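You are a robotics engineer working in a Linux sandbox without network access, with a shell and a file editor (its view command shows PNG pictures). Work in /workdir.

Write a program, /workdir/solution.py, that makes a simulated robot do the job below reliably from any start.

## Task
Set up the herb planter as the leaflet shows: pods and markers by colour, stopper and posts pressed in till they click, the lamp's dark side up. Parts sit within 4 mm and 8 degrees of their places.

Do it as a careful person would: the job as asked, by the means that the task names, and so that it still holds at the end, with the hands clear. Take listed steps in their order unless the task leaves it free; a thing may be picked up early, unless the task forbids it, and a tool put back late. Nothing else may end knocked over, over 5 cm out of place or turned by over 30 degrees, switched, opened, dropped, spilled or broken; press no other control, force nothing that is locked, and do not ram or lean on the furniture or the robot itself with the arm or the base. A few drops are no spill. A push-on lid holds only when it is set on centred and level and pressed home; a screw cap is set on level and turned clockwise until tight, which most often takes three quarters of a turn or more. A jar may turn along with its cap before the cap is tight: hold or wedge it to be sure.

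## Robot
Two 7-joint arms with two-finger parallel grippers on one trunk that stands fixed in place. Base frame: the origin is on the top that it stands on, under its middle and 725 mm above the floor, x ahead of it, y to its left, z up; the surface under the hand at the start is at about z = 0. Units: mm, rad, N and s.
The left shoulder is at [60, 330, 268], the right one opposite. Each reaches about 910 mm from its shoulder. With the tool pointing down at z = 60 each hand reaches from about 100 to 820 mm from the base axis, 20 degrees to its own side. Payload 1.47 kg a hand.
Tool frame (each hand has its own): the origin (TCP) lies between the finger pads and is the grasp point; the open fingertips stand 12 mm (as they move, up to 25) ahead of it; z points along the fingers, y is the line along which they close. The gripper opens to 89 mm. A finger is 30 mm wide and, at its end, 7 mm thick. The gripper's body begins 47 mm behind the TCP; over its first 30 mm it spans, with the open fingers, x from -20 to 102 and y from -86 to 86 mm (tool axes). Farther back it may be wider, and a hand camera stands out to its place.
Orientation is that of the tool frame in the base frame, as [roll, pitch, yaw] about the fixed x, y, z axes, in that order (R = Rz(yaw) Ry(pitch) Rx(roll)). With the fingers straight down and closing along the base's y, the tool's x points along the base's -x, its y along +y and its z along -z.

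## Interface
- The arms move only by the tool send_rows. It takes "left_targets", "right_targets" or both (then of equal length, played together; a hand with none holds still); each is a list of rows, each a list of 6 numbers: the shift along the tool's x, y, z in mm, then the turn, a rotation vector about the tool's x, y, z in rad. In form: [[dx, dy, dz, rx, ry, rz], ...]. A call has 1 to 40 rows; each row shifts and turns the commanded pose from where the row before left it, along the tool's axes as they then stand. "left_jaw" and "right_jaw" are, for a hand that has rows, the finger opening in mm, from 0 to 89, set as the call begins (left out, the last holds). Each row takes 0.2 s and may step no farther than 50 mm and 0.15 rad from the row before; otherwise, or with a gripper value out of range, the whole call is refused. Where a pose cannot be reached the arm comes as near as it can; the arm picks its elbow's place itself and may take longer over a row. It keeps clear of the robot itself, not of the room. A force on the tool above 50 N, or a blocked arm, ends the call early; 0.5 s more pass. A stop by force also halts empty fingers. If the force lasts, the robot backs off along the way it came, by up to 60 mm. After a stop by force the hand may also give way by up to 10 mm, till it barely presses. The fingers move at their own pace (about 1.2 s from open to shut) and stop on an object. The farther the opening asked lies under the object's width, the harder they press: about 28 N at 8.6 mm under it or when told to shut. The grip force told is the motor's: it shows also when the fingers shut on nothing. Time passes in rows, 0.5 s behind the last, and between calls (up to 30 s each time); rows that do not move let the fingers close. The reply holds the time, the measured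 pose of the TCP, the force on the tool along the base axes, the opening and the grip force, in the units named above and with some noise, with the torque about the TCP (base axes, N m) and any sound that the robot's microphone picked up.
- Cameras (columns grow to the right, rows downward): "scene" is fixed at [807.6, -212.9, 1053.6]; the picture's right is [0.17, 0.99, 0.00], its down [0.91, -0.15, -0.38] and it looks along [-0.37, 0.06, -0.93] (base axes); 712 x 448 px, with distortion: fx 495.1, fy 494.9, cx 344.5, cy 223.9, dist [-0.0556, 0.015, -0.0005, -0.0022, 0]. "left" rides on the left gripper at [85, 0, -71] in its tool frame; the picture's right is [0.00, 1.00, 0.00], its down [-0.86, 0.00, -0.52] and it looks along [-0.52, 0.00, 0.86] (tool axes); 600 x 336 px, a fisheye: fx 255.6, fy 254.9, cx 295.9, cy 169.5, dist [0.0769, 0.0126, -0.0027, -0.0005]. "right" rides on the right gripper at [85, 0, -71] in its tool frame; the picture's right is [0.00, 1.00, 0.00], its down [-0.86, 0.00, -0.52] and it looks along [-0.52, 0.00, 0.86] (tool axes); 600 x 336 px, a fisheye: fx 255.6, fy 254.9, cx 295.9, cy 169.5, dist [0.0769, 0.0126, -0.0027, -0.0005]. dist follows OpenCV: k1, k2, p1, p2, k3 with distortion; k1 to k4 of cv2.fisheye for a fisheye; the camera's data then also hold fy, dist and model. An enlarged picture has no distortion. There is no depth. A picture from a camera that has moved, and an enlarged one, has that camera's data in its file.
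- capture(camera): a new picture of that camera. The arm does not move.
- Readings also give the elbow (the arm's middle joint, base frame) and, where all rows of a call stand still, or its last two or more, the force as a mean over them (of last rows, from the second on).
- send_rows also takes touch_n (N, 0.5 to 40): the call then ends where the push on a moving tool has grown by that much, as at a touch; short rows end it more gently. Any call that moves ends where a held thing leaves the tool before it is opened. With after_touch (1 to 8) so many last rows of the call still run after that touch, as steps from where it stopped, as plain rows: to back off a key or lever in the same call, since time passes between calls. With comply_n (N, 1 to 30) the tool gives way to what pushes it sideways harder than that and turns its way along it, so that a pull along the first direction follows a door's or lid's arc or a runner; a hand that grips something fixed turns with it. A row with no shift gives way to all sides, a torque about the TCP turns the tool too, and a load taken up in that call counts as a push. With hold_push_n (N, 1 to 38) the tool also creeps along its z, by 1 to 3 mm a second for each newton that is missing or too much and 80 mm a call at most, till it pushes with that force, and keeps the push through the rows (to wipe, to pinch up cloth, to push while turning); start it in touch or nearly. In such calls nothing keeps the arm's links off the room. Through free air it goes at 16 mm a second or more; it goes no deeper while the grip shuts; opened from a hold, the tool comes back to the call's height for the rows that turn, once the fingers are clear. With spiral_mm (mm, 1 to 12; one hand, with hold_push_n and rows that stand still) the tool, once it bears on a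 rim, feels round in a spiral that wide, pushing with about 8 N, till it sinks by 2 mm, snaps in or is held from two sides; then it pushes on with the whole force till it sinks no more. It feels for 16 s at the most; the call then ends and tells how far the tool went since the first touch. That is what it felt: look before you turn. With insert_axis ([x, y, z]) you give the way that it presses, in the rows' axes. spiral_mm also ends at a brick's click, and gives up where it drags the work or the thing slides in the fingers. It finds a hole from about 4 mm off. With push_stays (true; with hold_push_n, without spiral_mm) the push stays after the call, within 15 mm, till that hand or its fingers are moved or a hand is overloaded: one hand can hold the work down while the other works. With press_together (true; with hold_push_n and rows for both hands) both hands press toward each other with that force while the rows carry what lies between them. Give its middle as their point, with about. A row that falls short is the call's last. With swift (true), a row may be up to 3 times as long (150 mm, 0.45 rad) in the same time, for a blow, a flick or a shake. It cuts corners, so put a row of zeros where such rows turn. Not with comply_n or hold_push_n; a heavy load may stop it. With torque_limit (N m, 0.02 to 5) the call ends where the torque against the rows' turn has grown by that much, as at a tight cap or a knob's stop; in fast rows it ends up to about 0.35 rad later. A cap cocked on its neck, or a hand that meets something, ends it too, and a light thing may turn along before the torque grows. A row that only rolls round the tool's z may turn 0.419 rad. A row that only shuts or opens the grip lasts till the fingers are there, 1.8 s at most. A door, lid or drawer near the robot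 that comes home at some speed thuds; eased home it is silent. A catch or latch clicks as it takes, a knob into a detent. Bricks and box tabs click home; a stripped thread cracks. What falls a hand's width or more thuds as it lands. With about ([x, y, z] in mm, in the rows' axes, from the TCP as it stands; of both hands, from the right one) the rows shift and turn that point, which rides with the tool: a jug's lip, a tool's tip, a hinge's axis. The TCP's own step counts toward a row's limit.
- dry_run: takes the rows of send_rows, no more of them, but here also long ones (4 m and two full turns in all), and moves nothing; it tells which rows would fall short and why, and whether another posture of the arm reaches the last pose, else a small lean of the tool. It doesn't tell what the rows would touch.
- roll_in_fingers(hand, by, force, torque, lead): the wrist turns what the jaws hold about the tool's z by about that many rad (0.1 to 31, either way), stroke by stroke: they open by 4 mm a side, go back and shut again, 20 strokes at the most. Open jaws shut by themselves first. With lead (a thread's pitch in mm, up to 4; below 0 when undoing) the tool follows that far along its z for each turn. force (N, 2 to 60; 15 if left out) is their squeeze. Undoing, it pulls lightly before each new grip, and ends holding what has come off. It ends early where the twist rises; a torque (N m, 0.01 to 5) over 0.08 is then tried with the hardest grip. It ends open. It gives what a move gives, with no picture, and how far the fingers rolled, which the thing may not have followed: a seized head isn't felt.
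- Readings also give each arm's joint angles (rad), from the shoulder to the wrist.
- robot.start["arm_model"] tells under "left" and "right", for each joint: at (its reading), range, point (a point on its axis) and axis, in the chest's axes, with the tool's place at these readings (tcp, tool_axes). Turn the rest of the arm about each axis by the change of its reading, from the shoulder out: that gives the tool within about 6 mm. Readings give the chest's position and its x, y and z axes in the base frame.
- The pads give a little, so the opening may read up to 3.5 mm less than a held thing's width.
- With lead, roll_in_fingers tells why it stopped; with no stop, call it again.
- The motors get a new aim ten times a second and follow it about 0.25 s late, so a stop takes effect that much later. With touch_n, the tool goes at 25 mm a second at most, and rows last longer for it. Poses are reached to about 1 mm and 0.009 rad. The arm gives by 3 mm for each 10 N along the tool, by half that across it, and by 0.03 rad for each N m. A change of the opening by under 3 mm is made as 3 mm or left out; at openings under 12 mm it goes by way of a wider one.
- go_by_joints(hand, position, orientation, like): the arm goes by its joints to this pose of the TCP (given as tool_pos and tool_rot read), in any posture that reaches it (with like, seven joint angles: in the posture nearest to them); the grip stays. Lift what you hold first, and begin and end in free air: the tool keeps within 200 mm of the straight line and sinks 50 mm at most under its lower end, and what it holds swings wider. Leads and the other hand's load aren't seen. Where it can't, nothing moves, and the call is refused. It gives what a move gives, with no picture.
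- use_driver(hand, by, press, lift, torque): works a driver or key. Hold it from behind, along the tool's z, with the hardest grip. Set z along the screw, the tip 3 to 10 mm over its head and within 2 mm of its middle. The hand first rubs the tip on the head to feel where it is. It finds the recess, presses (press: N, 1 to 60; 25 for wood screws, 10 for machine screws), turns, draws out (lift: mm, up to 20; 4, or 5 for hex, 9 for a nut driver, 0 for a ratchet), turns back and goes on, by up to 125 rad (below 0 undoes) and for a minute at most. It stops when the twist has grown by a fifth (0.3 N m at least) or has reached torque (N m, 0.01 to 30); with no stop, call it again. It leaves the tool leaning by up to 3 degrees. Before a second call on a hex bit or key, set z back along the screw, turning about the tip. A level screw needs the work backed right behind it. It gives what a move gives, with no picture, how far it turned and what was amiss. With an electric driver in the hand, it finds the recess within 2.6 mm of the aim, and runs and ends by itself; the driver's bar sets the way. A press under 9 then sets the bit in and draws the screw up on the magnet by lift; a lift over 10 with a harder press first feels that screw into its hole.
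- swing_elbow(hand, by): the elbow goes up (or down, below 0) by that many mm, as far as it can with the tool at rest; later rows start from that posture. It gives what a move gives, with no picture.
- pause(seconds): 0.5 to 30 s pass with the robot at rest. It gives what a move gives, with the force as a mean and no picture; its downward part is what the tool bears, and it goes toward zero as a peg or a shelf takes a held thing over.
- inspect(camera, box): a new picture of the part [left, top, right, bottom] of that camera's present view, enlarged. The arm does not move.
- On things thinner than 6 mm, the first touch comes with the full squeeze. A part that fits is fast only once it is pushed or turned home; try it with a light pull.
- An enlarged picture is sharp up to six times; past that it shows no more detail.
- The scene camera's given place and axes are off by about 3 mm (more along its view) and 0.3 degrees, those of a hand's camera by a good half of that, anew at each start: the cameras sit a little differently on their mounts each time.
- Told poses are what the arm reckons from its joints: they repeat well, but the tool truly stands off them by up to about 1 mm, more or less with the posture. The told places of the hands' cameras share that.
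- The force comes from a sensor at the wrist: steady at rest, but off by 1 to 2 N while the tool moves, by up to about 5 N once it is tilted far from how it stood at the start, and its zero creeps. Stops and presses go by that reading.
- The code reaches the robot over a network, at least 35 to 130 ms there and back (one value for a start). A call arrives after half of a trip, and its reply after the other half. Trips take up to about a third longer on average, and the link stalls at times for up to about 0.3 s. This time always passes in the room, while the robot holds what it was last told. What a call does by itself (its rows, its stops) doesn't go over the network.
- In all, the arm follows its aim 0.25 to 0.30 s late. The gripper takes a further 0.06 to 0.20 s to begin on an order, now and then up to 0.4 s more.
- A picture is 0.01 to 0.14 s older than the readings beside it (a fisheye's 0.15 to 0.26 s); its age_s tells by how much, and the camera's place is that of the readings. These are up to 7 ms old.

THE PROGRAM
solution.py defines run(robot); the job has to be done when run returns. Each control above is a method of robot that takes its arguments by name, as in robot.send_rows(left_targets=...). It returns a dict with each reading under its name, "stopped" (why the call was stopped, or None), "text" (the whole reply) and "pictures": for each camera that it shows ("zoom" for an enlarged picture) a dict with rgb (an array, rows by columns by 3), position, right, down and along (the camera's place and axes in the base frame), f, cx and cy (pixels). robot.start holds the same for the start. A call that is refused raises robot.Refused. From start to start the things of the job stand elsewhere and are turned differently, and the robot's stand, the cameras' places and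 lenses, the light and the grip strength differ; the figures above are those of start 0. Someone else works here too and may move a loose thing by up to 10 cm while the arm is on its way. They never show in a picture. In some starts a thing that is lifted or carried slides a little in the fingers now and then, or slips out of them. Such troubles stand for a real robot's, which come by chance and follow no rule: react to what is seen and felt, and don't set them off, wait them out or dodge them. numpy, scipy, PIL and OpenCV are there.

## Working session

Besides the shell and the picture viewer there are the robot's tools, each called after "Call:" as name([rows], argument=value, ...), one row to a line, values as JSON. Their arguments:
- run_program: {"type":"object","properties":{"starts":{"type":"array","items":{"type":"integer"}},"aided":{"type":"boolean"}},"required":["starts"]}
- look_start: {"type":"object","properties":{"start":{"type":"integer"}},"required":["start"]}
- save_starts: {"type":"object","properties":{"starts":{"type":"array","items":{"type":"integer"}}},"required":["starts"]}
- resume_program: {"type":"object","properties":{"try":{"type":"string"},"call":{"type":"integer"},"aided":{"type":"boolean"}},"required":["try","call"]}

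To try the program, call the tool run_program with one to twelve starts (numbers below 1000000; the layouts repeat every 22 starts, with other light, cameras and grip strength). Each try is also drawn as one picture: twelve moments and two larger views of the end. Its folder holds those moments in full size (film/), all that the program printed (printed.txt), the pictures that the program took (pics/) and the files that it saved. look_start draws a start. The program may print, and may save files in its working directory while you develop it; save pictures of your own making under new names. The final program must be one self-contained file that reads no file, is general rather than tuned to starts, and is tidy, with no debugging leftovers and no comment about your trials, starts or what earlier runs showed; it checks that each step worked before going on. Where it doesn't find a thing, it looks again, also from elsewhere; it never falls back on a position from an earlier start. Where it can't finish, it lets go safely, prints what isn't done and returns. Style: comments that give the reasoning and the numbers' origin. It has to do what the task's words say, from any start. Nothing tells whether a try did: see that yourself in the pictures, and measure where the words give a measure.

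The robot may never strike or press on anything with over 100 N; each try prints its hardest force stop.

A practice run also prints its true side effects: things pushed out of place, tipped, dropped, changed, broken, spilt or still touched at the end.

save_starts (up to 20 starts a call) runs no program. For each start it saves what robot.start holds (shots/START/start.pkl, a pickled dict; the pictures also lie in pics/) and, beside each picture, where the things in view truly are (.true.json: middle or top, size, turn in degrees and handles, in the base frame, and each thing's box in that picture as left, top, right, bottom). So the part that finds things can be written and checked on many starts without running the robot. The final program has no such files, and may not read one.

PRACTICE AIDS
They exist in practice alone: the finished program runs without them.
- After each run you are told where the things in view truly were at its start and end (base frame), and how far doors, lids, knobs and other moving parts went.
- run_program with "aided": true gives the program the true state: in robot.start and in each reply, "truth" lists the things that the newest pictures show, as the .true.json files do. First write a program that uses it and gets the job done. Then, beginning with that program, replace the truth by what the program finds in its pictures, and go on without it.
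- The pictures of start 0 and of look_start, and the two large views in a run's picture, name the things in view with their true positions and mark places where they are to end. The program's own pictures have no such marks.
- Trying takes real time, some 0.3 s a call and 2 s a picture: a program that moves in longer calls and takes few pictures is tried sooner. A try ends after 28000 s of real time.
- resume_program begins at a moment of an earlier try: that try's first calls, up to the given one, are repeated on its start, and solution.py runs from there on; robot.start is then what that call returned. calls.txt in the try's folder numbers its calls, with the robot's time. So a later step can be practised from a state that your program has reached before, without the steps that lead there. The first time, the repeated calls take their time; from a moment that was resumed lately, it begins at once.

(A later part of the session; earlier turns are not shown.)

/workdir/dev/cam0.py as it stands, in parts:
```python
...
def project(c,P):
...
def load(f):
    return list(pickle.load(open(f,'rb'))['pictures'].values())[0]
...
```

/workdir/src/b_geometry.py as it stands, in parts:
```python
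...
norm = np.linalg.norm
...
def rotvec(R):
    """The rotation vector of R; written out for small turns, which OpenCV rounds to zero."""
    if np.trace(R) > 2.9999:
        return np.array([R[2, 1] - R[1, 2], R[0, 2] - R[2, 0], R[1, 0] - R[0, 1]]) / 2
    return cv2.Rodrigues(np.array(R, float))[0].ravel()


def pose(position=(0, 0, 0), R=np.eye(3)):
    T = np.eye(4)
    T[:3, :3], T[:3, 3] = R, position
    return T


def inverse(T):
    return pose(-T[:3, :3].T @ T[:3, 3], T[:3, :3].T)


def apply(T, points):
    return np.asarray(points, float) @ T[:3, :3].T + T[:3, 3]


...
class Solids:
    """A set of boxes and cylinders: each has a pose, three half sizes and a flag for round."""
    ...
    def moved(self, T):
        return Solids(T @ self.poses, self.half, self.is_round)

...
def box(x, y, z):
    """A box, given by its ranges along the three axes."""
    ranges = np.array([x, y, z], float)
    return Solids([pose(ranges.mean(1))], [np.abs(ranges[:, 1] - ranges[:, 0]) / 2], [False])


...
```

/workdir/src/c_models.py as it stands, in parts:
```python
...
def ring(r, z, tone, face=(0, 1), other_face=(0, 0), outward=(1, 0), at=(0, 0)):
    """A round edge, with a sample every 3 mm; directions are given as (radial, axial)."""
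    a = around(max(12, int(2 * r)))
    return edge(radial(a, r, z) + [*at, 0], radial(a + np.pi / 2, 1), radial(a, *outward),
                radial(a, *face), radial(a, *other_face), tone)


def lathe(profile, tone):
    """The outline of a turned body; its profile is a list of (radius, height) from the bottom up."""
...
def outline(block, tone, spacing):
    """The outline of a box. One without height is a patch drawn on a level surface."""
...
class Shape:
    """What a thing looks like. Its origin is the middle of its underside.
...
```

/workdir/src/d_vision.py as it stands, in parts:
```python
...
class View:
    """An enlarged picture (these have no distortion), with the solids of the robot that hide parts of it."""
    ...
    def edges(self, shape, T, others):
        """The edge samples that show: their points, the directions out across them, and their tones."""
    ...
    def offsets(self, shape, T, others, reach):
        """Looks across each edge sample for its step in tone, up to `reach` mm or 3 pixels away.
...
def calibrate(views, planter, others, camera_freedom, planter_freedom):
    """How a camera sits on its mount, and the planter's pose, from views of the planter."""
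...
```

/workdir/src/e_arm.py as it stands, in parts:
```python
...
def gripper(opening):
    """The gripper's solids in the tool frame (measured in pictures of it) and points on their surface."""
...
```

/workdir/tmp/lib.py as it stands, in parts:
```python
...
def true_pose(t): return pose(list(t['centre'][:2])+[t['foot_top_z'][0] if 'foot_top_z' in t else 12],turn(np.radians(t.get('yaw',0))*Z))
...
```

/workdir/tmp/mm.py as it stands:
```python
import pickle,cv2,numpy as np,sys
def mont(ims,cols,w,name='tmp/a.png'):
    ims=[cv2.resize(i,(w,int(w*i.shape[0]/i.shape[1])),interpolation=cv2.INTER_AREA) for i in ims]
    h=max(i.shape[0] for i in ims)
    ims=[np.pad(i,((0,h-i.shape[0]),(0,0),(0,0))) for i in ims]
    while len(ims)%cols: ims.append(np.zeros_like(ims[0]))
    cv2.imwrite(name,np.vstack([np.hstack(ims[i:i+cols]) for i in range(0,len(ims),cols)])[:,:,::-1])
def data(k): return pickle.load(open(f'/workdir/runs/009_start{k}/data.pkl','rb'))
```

View /workdir/tmp/a.png

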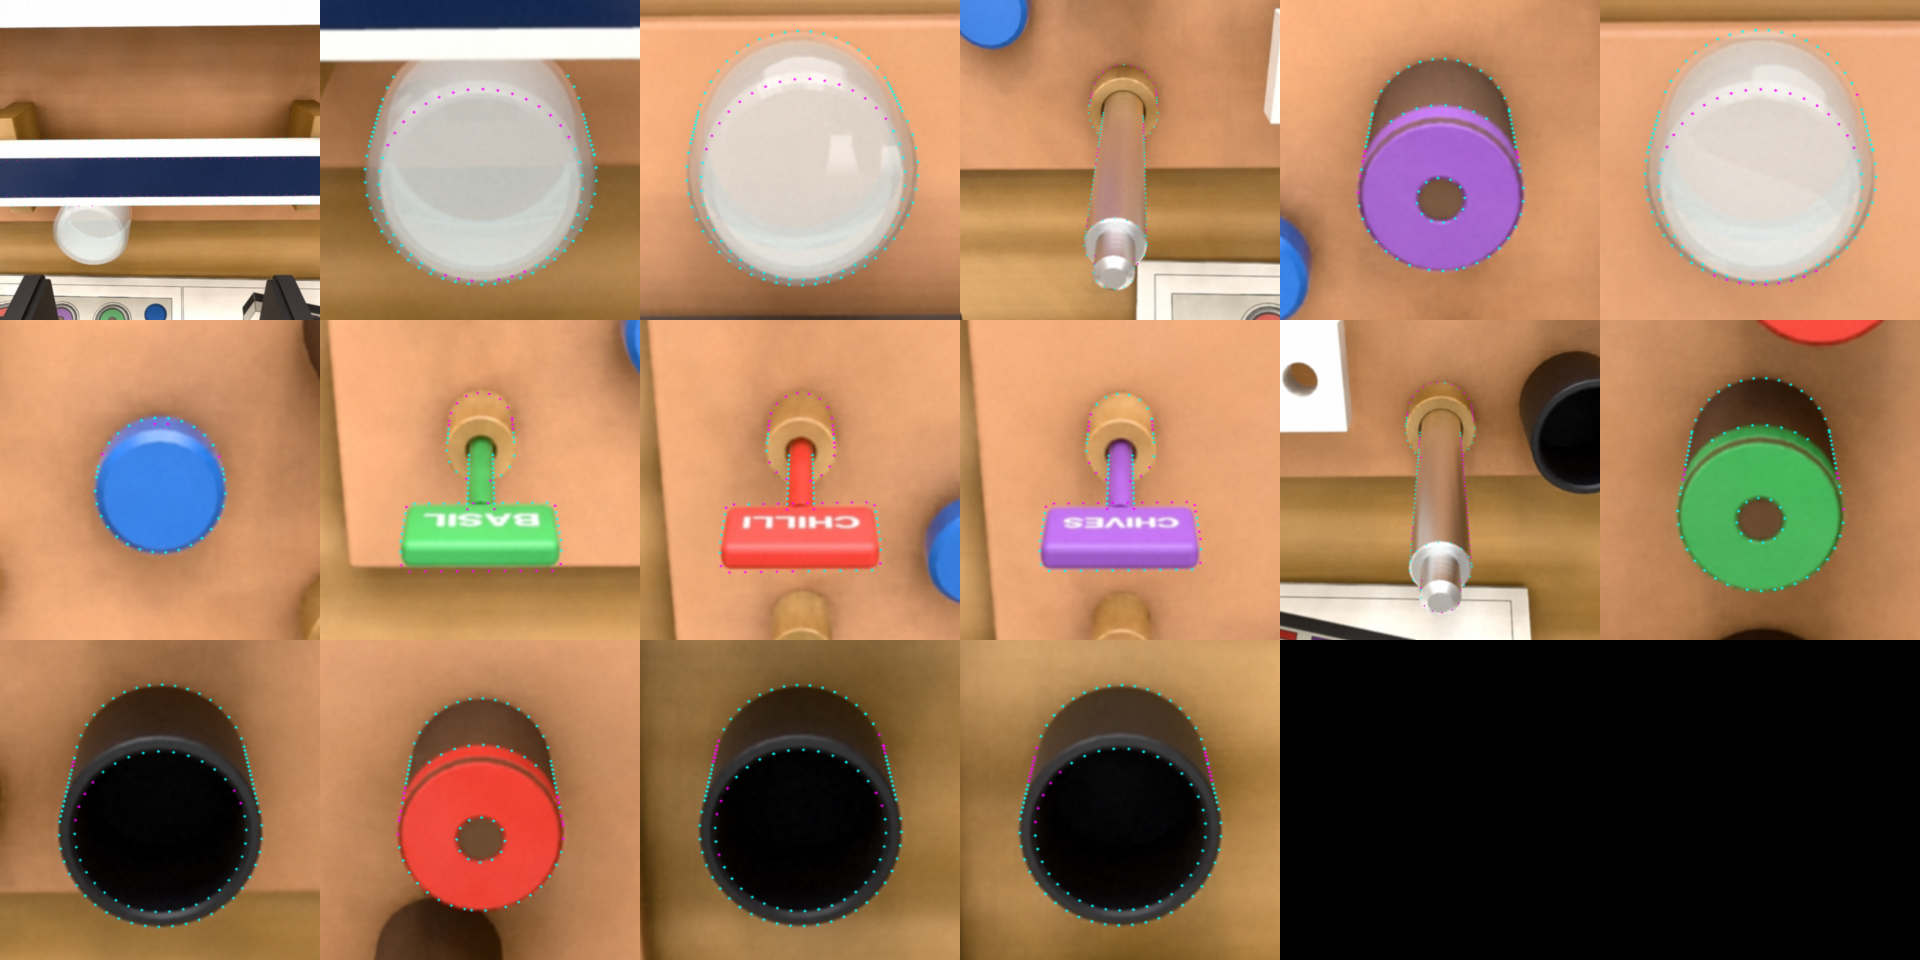

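View /workdir/tmp/b.png

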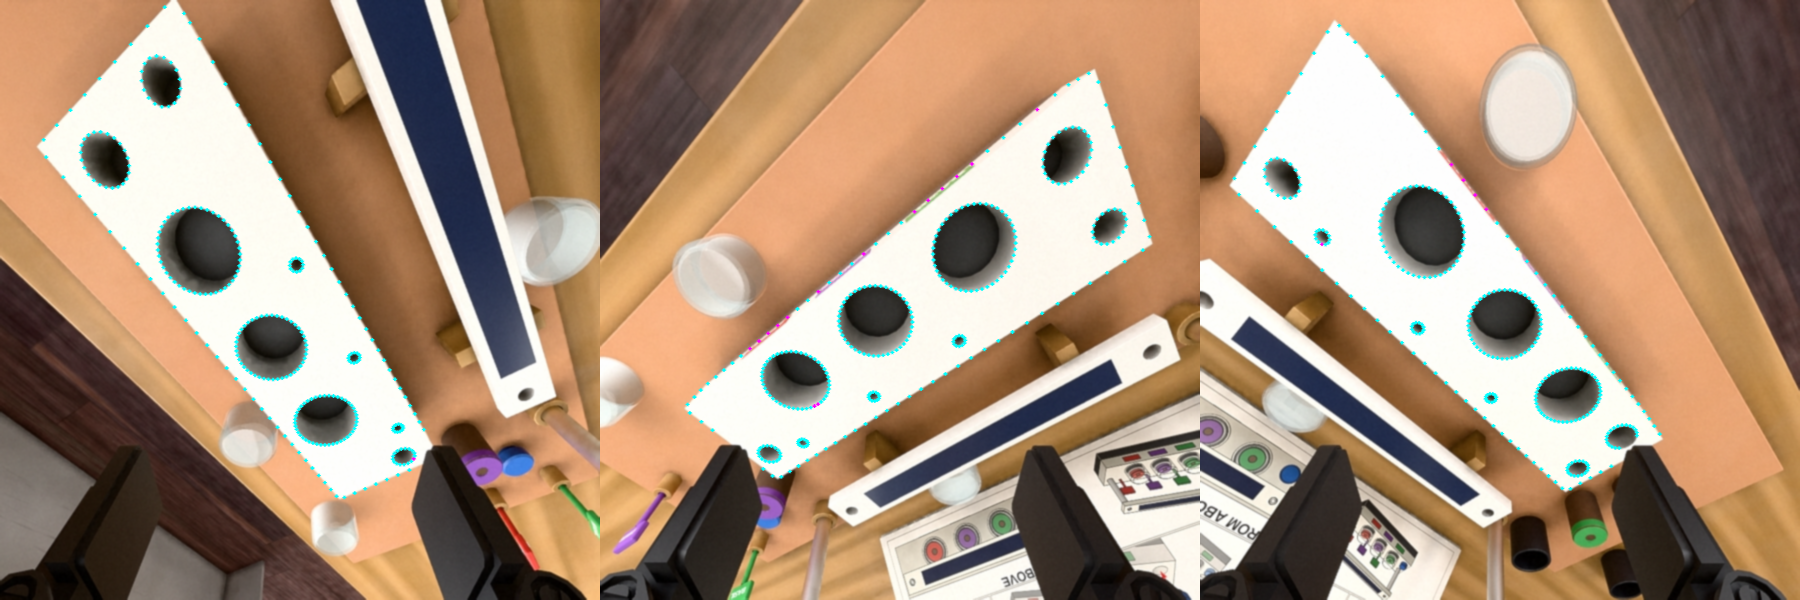

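```bash
cd /workdir && cat > tmp/t2.py <<'E'
from lib import *
sys.path.insert(0,'dev'); import cam0
class FView(View):
    def __init__(s,p,*a): View.__init__(s,p,*a); s.p=dict(p)
    def pixels(s,P):
        s.p.update(position=s.eye,right=s.camera[:3,0],down=s.camera[:3,1],along=s.camera[:3,2]); return cam0.project(s.p,P)
for k in (0,3,4,16,17,20,21):
    d=data(k); truth=d['start']['truth']
    P=true_pose([t for t in truth if t['name']=='herb planter'][0])
    for s in ('left','right'):
        XS=[x for x in d['D'] if x['tag']=='calib' and x['side']==s]
        XF=[x for x in d['D'] if x['tag']=='calibf' and x['side']==s]
        V=[View(x['pic'],np.eye(4),gripper(89)[0].moved(x['arms'][s][0])) for x in XS]
        E,Pn=calibrate(V,P,Solids(),[1.5]*3+[.003]*3,STANDING)
        F=[FView(x['pic'],E,gripper(89)[0].moved(x['arms'][s][0])) for x in XF]
        free=np.array([30,30,30,.3,.3,.3])
        print(k,s,'f',XF[0]['pic']['f'],XF[0]['pic']['fy'])
        for v,f,x,xf in zip(V,F,XS,XF):
            a=Fit(PLANTER,Pn,[v],Solids(),free);b=Fit(PLANTER,Pn,[f],Solids(),free)
            print('   ',(a.pose-Pn)[:3,3]+ (a.pose-Pn)[:3,2]*60,rotvec(a.pose[:3,:3]@Pn[:3,:3].T)*1e3,round(a.share,2),'| fish-zoom',(b.pose-a.pose)[:3,3]+(b.pose-a.pose)[:3,2]*60,rotvec(b.pose[:3,:3]@a.pose[:3,:3].T)*1e3,round(b.share,2),'| cam moved',f.told[:3,3]-v.told[:3,3])
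print(x['pic']['right'].tolist(),x['pic']['position'].tolist(),{k:v for k,v in x['pic'].items() if k!='rgb'})
E
python3 tmp/t2.py
```

```text
0 left f 255.6 254.9
    [ 0.32 -0.13 -0.  ] [-4.7   6.98  1.34] 0.94 | fish-zoom [ 0.08 -0.35  0.2 ] [-3.2   2.95 -0.3 ] 0.92 | cam moved [0.1 0.1 0.2]
    [-0.39  0.16 -0.34] [-1.21  2.82  0.52] 0.92 | fish-zoom [ 0.83  0.05 -0.27] [-1.76  1.88 -0.78] 0.9 | cam moved [-0.1 -0.1  0.1]
    [0.24 0.22 0.39] [ 7.25 -6.6  -1.27] 0.91 | fish-zoom [-0.02  0.38 -0.08] [ 2.66 -2.69  0.15] 0.93 | cam moved [0.1 0.1 0. ]
0 right f 255.6 254.9
    [ 0.2  -0.15  0.03] [2.11 1.85 0.76] 0.94 | fish-zoom [ 0.    0.08 -0.59] [-1.33  1.18 -0.34] 0.92 | cam moved [ 0.  -0.1  0. ]
    [-0.2  -0.14 -0.04] [ 4.28 -2.25 -0.22] 0.92 | fish-zoom [ 0.13  0.39 -0.  ] [ 3.14 -4.16  0.  ] 0.93 | cam moved [0.1 0.  0. ]
    [ 0.13  0.05 -0.28] [-3.79  3.95 -0.33] 0.92 | fish-zoom [-0.37 -0.03 -0.2 ] [0.45 0.72 0.18] 0.95 | cam moved [0. 0. 0.]
3 left f 255.6 254.9
    [ 0.1   0.35 -1.23] [-0.49  3.78 -0.31] 0.91 | fish-zoom [ 1.32 -0.79  1.47] [-2.07  4.68  0.22] 0.89 | cam moved [0.  0.  0.1]
    [1.09 0.42 1.22] [  1.66 -13.37  -3.03] 0.85 | fish-zoom [0.46 0.14 0.11] [-1.71 -5.02 -0.02] 0.87 | cam moved [ 0.  -0.1  0. ]
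    [ 0.07 -0.36  1.48] [ 2.82 -9.71 -1.37] 0.86 | fish-zoom [ 0.11  0.8  -0.31] [ 0.7   2.46 -1.  ] 0.88 | cam moved [ 0.  -0.1  0. ]
3 right f 255.6 254.9
    [-0.31  0.04 -0.7 ] [ 0.76 -0.13  1.83] 0.91 | fish-zoom [1.11 0.42 0.9 ] [ 0.23 -5.33 -0.79] 0.92 | cam moved [ 0.  -0.1  0. ]
    [0.2  0.43 0.45] [-0.2  -9.01  0.32] 0.9 | fish-zoom [-0.17  0.84  0.08] [ 1.63 -3.79 -0.78] 0.92 | cam moved [ 0.1 -0.1  0. ]
    [-0.   -0.21  0.07] [ 1.02 -3.67 -1.45] 0.93 | fish-zoom [-0.59  0.79  0.27] [ 1.53  4.69 -1.05] 0.93 | cam moved [0. 0. 0.]
4 left f 255.6 254.9
    [-0.06  0.25 -0.16] [-3.73 -2.64 -0.6 ] 0.95 | fish-zoom [ 0.34 -0.22 -0.21] [ 0.99 11.59 -0.1 ] 0.87 | cam moved [0.1 0.1 0.1]
    [0.12 0.11 0.1 ] [ -3.92 -11.68   2.4 ] 0.92 | fish-zoom [ 0.07 -0.26 -0.02] [-0.49 -5.29 -5.17] 0.93 | cam moved [ 0.  -0.1  0.1]
    [-0.03  0.12  0.52] [-2.67 -9.02 -1.37] 0.92 | fish-zoom [-0.27  0.17 -0.74] [ 1.06  4.45 -0.37] 0.94 | cam moved [ 0.   0.  -0.1]
4 right f 255.6 254.9
    [-0.33  0.11 -0.82] [-3.26 -4.59  1.37] 0.91 | fish-zoom [0.92 0.35 1.04] [ 1.18 -6.74 -1.62] 0.88 | cam moved [ 0.1 -0.1  0.1]
    [-0.02  0.37 -0.17] [ -1.55 -11.54   0.56] 0.88 | fish-zoom [0.26 0.96 0.75] [ 2.66 -6.43 -0.54] 0.93 | cam moved [0.  0.  0.9]
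    [-0.14  0.07  0.59] [-1.49 -3.12 -1.43] 0.93 | fish-zoom [-0.11  0.   -0.34] [-1.44  3.45 -1.34] 0.84 | cam moved [0.1 0.  0. ]
16 left f 255.6 254.9
    [ 0.08 -0.14  0.62] [-1.19 -0.38 -0.61] 0.9 | fish-zoom [-1.6   1.27 -0.9 ] [ 4.51 14.6   0.58] 0.88 | cam moved [-0.2  0.4 -0.5]
    [-1.32 -0.98 -1.62] [ 4.6  -6.58 -1.64] 0.84 | fish-zoom [0.15 0.26 0.08] [-0.34 -7.21 -1.99] 0.85 | cam moved [0. 0. 0.]
    [-0.21  0.5  -1.05] [-1.7  -2.38  1.3 ] 0.85 | fish-zoom [-0.28  0.3  -0.58] [-0.62  2.25  0.9 ] 0.87 | cam moved [ 0.  -0.1 -0.1]
16 right f 255.6 254.9
    [0.26 0.15 0.98] [  6.89 -10.54  -1.26] 0.94 | fish-zoom [-1.81 -1.64 -1.56] [-4.38  3.16 -1.28] 0.94 | cam moved [-0.1 -0.2 -0.4]
    [ 0.15 -1.2  -0.03] [ 5.99 -4.39 -1.18] 0.94 | fish-zoom [-0.26  0.66 -0.2 ] [ 0.97 -4.29 -1.15] 0.94 | cam moved [ 0.   0.  -0.1]
    [-0.14  0.04 -0.24] [ 0.04  6.15 -2.24] 0.96 | fish-zoom [-0.29  0.05 -0.17] [ 0.01  4.54 -2.62] 0.95 | cam moved [0. 0. 0.]
17 left f 255.6 254.9
    [ 0.18  0.22 -0.69] [-0.47 -2.89 -3.1 ] 0.9 | fish-zoom [ 0.59 -0.61  0.3 ] [-1.3   0.88 -0.03] 0.91 | cam moved [0.1 0.1 0. ]
    [ 0.2  -0.15  0.51] [  3.15 -10.86  -1.04] 0.88 | fish-zoom [ 0.13 -0.09 -0.21] [ 0.2  -3.73 -5.56] 0.91 | cam moved [ 0.  -0.1  0. ]
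    [ 0.02 -0.08  0.3 ] [1.89 2.   3.23] 0.87 | fish-zoom [-0.43 -0.39 -0.08] [-0.48  0.2  -2.56] 0.93 | cam moved [ 0.1 -0.1  0. ]
17 right f 255.6 254.9
    [-0.39 -0.48 -1.8 ] [-2.53  1.95  1.46] 0.9 | fish-zoom [1.15 0.57 1.21] [ 0.48 -4.6  -0.96] 0.91 | cam moved [ 0.  -0.1  0.1]
    [-0.41  0.45  0.02] [-2.67 -7.04  0.54] 0.89 | fish-zoom [0.24 0.29 0.17] [ 1.19 -5.45 -0.9 ] 0.92 | cam moved [0.  0.1 0. ]
    [0.15 0.11 0.14] [-0.81 -2.58  0.28] 0.91 | fish-zoom [-0.07 -0.2  -0.02] [ 0.19  4.48 -1.97] 0.91 | cam moved [0.  0.1 0.1]
20 left f 255.6 254.9
    [ 0.08  0.8  -1.72] [ 2.64 -5.06 -2.61] 0.91 | fish-zoom [ 0.96 -0.91  0.86] [-0.48 -6.1   0.61] 0.89 | cam moved [0.1 0.  0.1]
    [ 0.61 -0.07  0.87] [  2.2  -14.07  -3.46] 0.88 | fish-zoom [ 0.04 -0.27  0.19] [-1.9  -3.41 -1.5 ] 0.94 | cam moved [-0.1 -0.1  0. ]
    [-0.22 -0.34  0.36] [  4.76 -10.11   3.43] 0.89 | fish-zoom [0.28 0.5  0.25] [ 0.98 -1.95 -2.8 ] 0.94 | cam moved [0.1 0.1 0. ]
20 right f 255.6 254.9
    [-0.25 -0.16 -0.55] [ 0.57  4.37 -3.44] 0.84 | fish-zoom [ 0.47  0.13 -0.15] [ 0.24 -3.73 -1.65] 0.92 | cam moved [ 0.1 -0.1  0.1]
    [-0.11  0.66  0.2 ] [ -1.3  -11.2    6.52] 0.85 | fish-zoom [-0.12  0.36  0.01] [ 0.47 -0.86 -4.66] 0.94 | cam moved [-0.1  0.1  0. ]
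    [ 0.07 -0.13  0.12] [-2.02 -7.99 -1.6 ] 0.9 | fish-zoom [-0.31 -0.17 -0.53] [-1.03 -1.52 -6.89] 0.9 | cam moved [0. 0. 0.]
21 left f 255.6 254.9
    [-0.31  0.02  0.07] [-12.11   3.99  -2.68] 0.91 | fish-zoom [ 0.15  1.68 -1.95] [2.29 7.34 3.07] 0.9 | cam moved [ 0.3  0.5 -0.5]
    [-0.24  0.73 -0.55] [-3.44  7.88  1.23] 0.88 | fish-zoom [ 0.13  0.27 -0.43] [-3.47  4.77 -2.37] 0.86 | cam moved [0.1 0.1 0. ]
    [ 0.34 -0.26  0.32] [ 5.62 -3.59 -2.13] 0.89 | fish-zoom [-0.1   0.47 -0.39] [ 3.73 -3.69  0.7 ] 0.89 | cam moved [ 0.1 -0.1  0. ]
21 right f 255.6 254.9
    [-0.17 -0.03 -0.03] [0.03 1.81 1.58] 0.91 | fish-zoom [-0.61 -0.62 -2.26] [-5.27  6.44 -0.09] 0.89 | cam moved [ 0.1 -0.1 -0.1]
    [0.22 0.28 0.32] [ 5.18 -5.19  0.09] 0.9 | fish-zoom [0.03 0.2  0.02] [ 2.6  -2.71 -0.62] 0.91 | cam moved [0.1 0.  0. ]
    [ 0.21 -0.3  -0.56] [-7.35  5.04 -1.25] 0.92 | fish-zoom [-0.19 -0.02 -0.45] [-3.28  2.58 -0.4 ] 0.91 | cam moved [0.1 0.1 0. ]
[0.8504, 0.5261, -0.0024] [444.1, 51.0, 270.0] {'position': array([444.1,  51. , 270. ]), 'right': array([ 0.85,  0.53, -0.  ]), 'down': array([ 0.45, -0.73,  0.51]), 'along': array([ 0.27, -0.44, -0.86]), 'f': 334.5, 'cx': 290.8, 'cy': 385.5, 'age_s': 0.183}
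```

```bash
cd /workdir && cat >> tmp/lib.py <<'E'
sys.path.insert(0,'/workdir/dev'); import cam0
class FView(View):
    def __init__(s,p,*a): View.__init__(s,p,*a); s.p=dict(p)
    def pixels(s,P):
        s.p.update(position=s.eye,right=s.camera[:3,0],down=s.camera[:3,1],along=s.camera[:3,2]); return cam0.project(s.p,P)
def tune(make,params,cases,freedom,iters=4,reach=2.0):
    """cases: list of [views,pose,others]; joint fit of shape params"""
    names=list(params); p=np.array([params[n] for n in names],float)
    for it in range(iters):
        sh=make(**dict(zip(names,p))); dP=[]
        for i in range(len(p)):
            for e in (1e-4,-1e-4):
                q=p.copy(); q[i]+=e; s2=make(**dict(zip(names,q)))
                if s2.edges.shape==sh.edges.shape: break
            dP.append((s2.edges[:,0]-sh.edges[:,0])/e)
        dP=np.array(dP); H=np.eye(len(p))*.3; g=np.zeros(len(p)); sh_=[]
        for c in cases:
            f=Fit(sh,c[1],c[0],c[2],freedom,reach=3); c[1]=T=f.pose; sh_.append(f.share); A=[];b=[];w=[]
            for v in c[0]:
                P,a,o,cl,n=v.offsets(sh,T,c[2],reach)
                if not len(P): continue
                idx=norm(apply(inverse(T),P)[:,None]-sh.edges[None,:,0],axis=2).argmin(1)
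                A.append(np.c_[np.einsum('pnj,nj->np',dP[:,idx],a@T[:3,:3]),a,np.cross(P-apply(T,sh.middle),a)]);b.append(o);w.append(cl/n**2/(1+(o/1.2)**2)**2/4)
            if not A: continue
            A,b,w=map(np.concatenate,(A,b,w)); M=(A.T*w)@A; r=A.T@(w*b); m=len(p)
            K=M[:m,m:]@np.linalg.inv(M[m:,m:]+np.diag(1/np.array(freedom)**2)); H+=M[:m,:m]-K@M[m:,:m]; g+=r[:m]-K@r[m:]
        p+=np.linalg.solve(H,g)
    print(sh.name,len(cases),'share',np.round(np.percentile(sh_,[0,50,100]),2),' '.join(f'{n}={v:.2f}±{s:.2f}' for n,v,s in zip(names,p,np.sqrt(np.diag(np.linalg.inv(H))))))
    return sh
E
cat > tmp/t3.py <<'E'
from lib import *
cases=[];lc=[]
for k in (0,3,4,16,17,20,21):
    d=data(k); truth=d['start']['truth']
    P=true_pose([t for t in truth if t['name']=='herb planter'][0]);L=true_pose([t for t in truth if t['name']=='grow lamp'][0])
    for s in ('left','right'):
        XF=[x for x in d['D'] if x['tag']=='calibf' and x['side']==s]
        V=[FView(x['pic'],np.eye(4),gripper(89)[0].moved(x['arms'][s][0])) for x in XF]
        E,Pn=calibrate(V,P,Solids(),[1.5]*3+[.003]*3,STANDING)
        f=Fit(PLANTER,Pn,V,Solids(),STANDING)
        print(k,s,E[:3,3],rotvec(E[:3,:3])*1e3,Pn[:3,3]-P[:3,3],round(f.share,2),*[ (Fit(PLANTER,Pn,[v],Solids(),STANDING).pose-Pn)[:2,3] for v in V])
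        cases.append([V,Pn,Solids()]); lc.append([V,L,PLANTER.solids.moved(Pn)])
def pl(hl,hw,zw,rw,rm,rp,rf,wv,mv,mu,pu,pv,fu,fv):
    H=[((u,wv),rw) for u in(-70,0,70)]+[((u+mu,mv),rm) for u in(-70,0,70)]+[((u*pu,pv),rp) for u in(-1,1)]+[((fu,fv),rf)]
    return Shape("planter", PLANTER.solids,[outline(box((-hl,hl), (-hw,hw), (zw,60)), TONES["pale"] / 1.5, 10),*[ring(r,60,TONES["dark"]*1.5,at=at) for at,r in H]],grain=6)
tune(pl,dict(hl=150.1,hw=45.1,zw=29.9,rw=22.8,rm=3.8,rp=8.6,rf=11.6,wv=-12,mv=30,mu=35,pu=134,pv=22,fu=-128,fv=-22),cases,[30,30,.3,.001,.001,.3])
def la(hl,hw,h,pl,pw,pz,r,u):
    return Shape("lamp", LAMP_BOX,[outline(box((-hl,hl),(-hw,hw),(0,h)), TONES["pale"] / 1.5, 8),outline(box((-pl,pl),(-pw,pw),(pz,pz)), TONES["dark"] / 2, 5),*[ring(r,h,TONES["dark"]*1.5,at=(x*u,0)) for x in (-1,1)]],grain=4)
tune(la,dict(hl=148.1,hw=18.1,h=12.1,pl=111,pw=11,pz=13,r=5.5,u=134),lc,[30,30,.3,.001,.001,.3],reach=3)
S=pickle.load(open('tmp/store.pkl','rb')); C=lambda w:[[[v],T,o] for k,n,v,T,o in S if w in n]
FR=[30,30,.7,.003,.003,.3]
tune(lambda r,c,c2,ri,zi:Shape('basket',BASKET.solids,[lathe([(0,0),(r-c,0),(r,c),(r,44-c2),(r-c2,44),(0,44)],TONES['dark']),ring(ri,zi,TONES['dark']*6)]),dict(r=22.1,c=1.5,c2=.5,ri=18.7,zi=43),C('basket'),FR)
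tune(lambda r,c,cz,rt,ri,zi:Shape('dome',DOME.solids,[lathe([(0,0),(r-c,0),(r,c),(r,cz),(rt,37),(0,37)],TONES['pale']*2),ring(ri,zi,TONES['pale']*2)]),dict(r=26.1,c=.5,cz=32,rt=22.6,ri=22.7,zi=36),C('dome'),FR)
tune(lambda r,c,z0,c2:Shape('stopper',STOPPER.solids,[lathe([(0,z0),(r-c2,z0),(r,z0+c2),(r,20-c),(r-c,20),(0,20)],TONES['blue'])]),dict(r=15.1,c=2,z0=10,c2=1),C('stopper'),FR)
t=TONES['green']
tune(lambda r,c,rb,zb,c2,ri:Shape('pod',PODS['red'].solids,[lathe([(0,0),(r-c,0),(r,c),(r,37)],TONES['dark']),lathe([(rb,38.5),(rb,48-c2),(rb-c2,48),(0,48)],t),ring(rb,zb,t,face=(1,0),outward=(0,-1)),ring(ri,48,-t)]),dict(r=18.1,c=1.5,rb=18.2,zb=38.6,c2=1.5,ri=5.2),C('green seed'),FR)
tune(lambda hw,ht,z0,z1,r:Shape('marker',MARKERS['red'].solids,[outline(box((-hw,hw),(-ht,ht),(z0,z1)),t,3),lathe([(r,22),(r,58.5)],t)]),dict(hw=16,ht=2.9,z0=60,z1=80,r=3),C('green herb'),FR)
tune(lambda r,zs,c,rt,ct,rh,zh:Shape('post',POST.solids,[lathe([(r,22),(r,zs-c),(r-c,zs),(0,zs)],TONES['pale']*2),lathe([(rt,124),(rt,134-ct),(rt-ct,134),(0,134)],TONES['pale']),ring(r-c,zs+.01,TONES['pale']),lathe([(0,0),(rh,0),(rh,zh),(0,zh)],-TONES['board'])]),dict(r=8.1,zs=120,c=.5,rt=4.8,ct=1.5,rh=14.1,zh=20),C('post'),FR)
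E
python3 tmp/t3.py
```

```text
0 left [-0.56 -0.06  2.24] [-1.98  0.84  0.7 ] [-0.45  0.4   0.  ] 0.91 [ 0.08 -0.03] [-0.09 -0.08] [0.05 0.13]
0 right [ 1.9   2.14 -2.01] [-2.16  3.56  1.4 ] [-0.76  0.93 -0.  ] 0.93 [ 0.12 -0.09] [-0.05  0.07] [0.04 0.02]
3 left [ 0.07  0.24 -0.41] [-1.15 -0.76 -0.5 ] [ 0.91  0.11 -0.  ] 0.86 [-0.11 -0.  ] [0.29 0.17] [-0.01 -0.12]
3 right [ 1.73 -0.65 -1.98] [-0.95  0.87 -0.16] [ 1.46  0.48 -0.  ] 0.91 [ 0.08 -0.04] [-0.05  0.  ] [0.04 0.1 ]
4 left [ 2.21 -0.8   0.68] [-2.43 -0.69 -1.31] [ 1.12 -1.12  0.  ] 0.9 [0.07 0.27] [ 0.09 -0.21] [-0.06  0.12]
4 right [ 1.73  0.91 -0.04] [-2.44  1.8   0.38] [ 1.84 -0.78 -0.  ] 0.87 [-0.09 -0.18] [0.09 0.16] [ 0.01 -0.51]
16 left [ 0.09 -0.72 -2.77] [-1.11 -0.64 -0.41] [-0.19  0.42 -0.  ] 0.81 [0.17 0.48] [ 0.15 -0.64] [-0.19  0.27]
16 right [ 2.62  1.07 -1.01] [-2.33  4.29  1.46] [-0.35  0.54 -0.  ] 0.93 [-0.12 -0.18] [0.08 0.28] [ 0.09 -0.25]
17 left [-0.22  0.92 -1.26] [-2.33  0.51  0.41] [-0.13  0.47 -0.  ] 0.9 [0.02 0.08] [ 0.18 -0.01] [-0.02 -0.02]
17 right [0.71 1.13 0.72] [-3.03  0.21 -0.21] [-0.21  0.06  0.  ] 0.89 [ 0.08 -0.36] [-0.23  0.18] [0.22 0.11]
20 left [-1.5  -0.76 -4.03] [-3.65  0.05  0.65] [-0.34  0.12 -0.  ] 0.88 [0.18 0.08] [-0.06 -0.26] [-0.04  0.18]
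20 right [0.99 0.14 1.28] [-4.02  2.93  1.29] [ 0.09 -0.55  0.  ] 0.87 [-0.05 -0.41] [-0.03  0.37] [ 0.33 -0.29]
21 left [ 1.87 -0.15 -0.35] [-0.62 -0.1  -0.8 ] [ 0.06  0.06 -0.  ] 0.84 [-0.29  0.14] [0.32 0.4 ] [ 0.01 -0.29]
21 right [-1.42  2.21 -1.86] [-2.35 -0.09  0.46] [-0.1  -0.45 -0.  ] 0.84 [-0.13 -0.37] [-0.06  0.55] [ 0.47 -0.4 ]
planter 14 share [0.91 0.96 0.98] hl=150.33±0.09 hw=45.29±0.04 zw=27.09±0.59 rw=22.46±0.02 rm=3.14±0.04 rp=8.05±0.05 rf=10.98±0.06 wv=-11.96±0.04 mv=29.98±0.06 mu=35.00±0.06 pu=133.95±0.08 pv=22.03±0.08 fu=-127.98±0.10 fv=-21.96±0.09
lamp 14 share [0.88 0.96 0.99] hl=148.12±0.13 hw=18.11±0.05 h=12.65±0.13 pl=109.70±0.12 pw=11.73±0.03 pz=13.08±0.10 r=5.16±0.07 u=133.89±0.12
basket 17 share [0.65 0.86 0.96] r=21.98±0.12 c=2.14±1.20 c2=0.41±0.99 ri=19.10±0.10 zi=41.85±0.99
dome 15 share [0.79 0.82 0.92] r=25.76±0.13 c=0.88±1.18 cz=32.88±1.02 rt=22.60±1.83 ri=23.12±0.12 zi=34.91±1.00
stopper 7 share [0.56 0.57 0.58] r=14.86±0.12 c=1.94±1.63 z0=9.88±1.65 c2=0.88±1.65
pod 7 share [0.81 0.89 0.92] r=17.95±0.07 c=2.56±0.57 rb=17.41±0.10 zb=37.31±0.52 c2=0.13±0.39 ri=5.01±0.08
marker 7 share [0.93 0.95 0.97] hw=15.71±0.15 ht=2.03±0.41 z0=59.72±1.56 z1=80.24±1.49 r=2.86±0.06
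post 14 share [0.41 0.53 0.67] r=7.93±0.04 zs=119.72±0.34 c=-0.00±0.06 rt=4.83±0.13 ct=1.46±0.43 rh=13.95±0.10 zh=19.71±0.82
```

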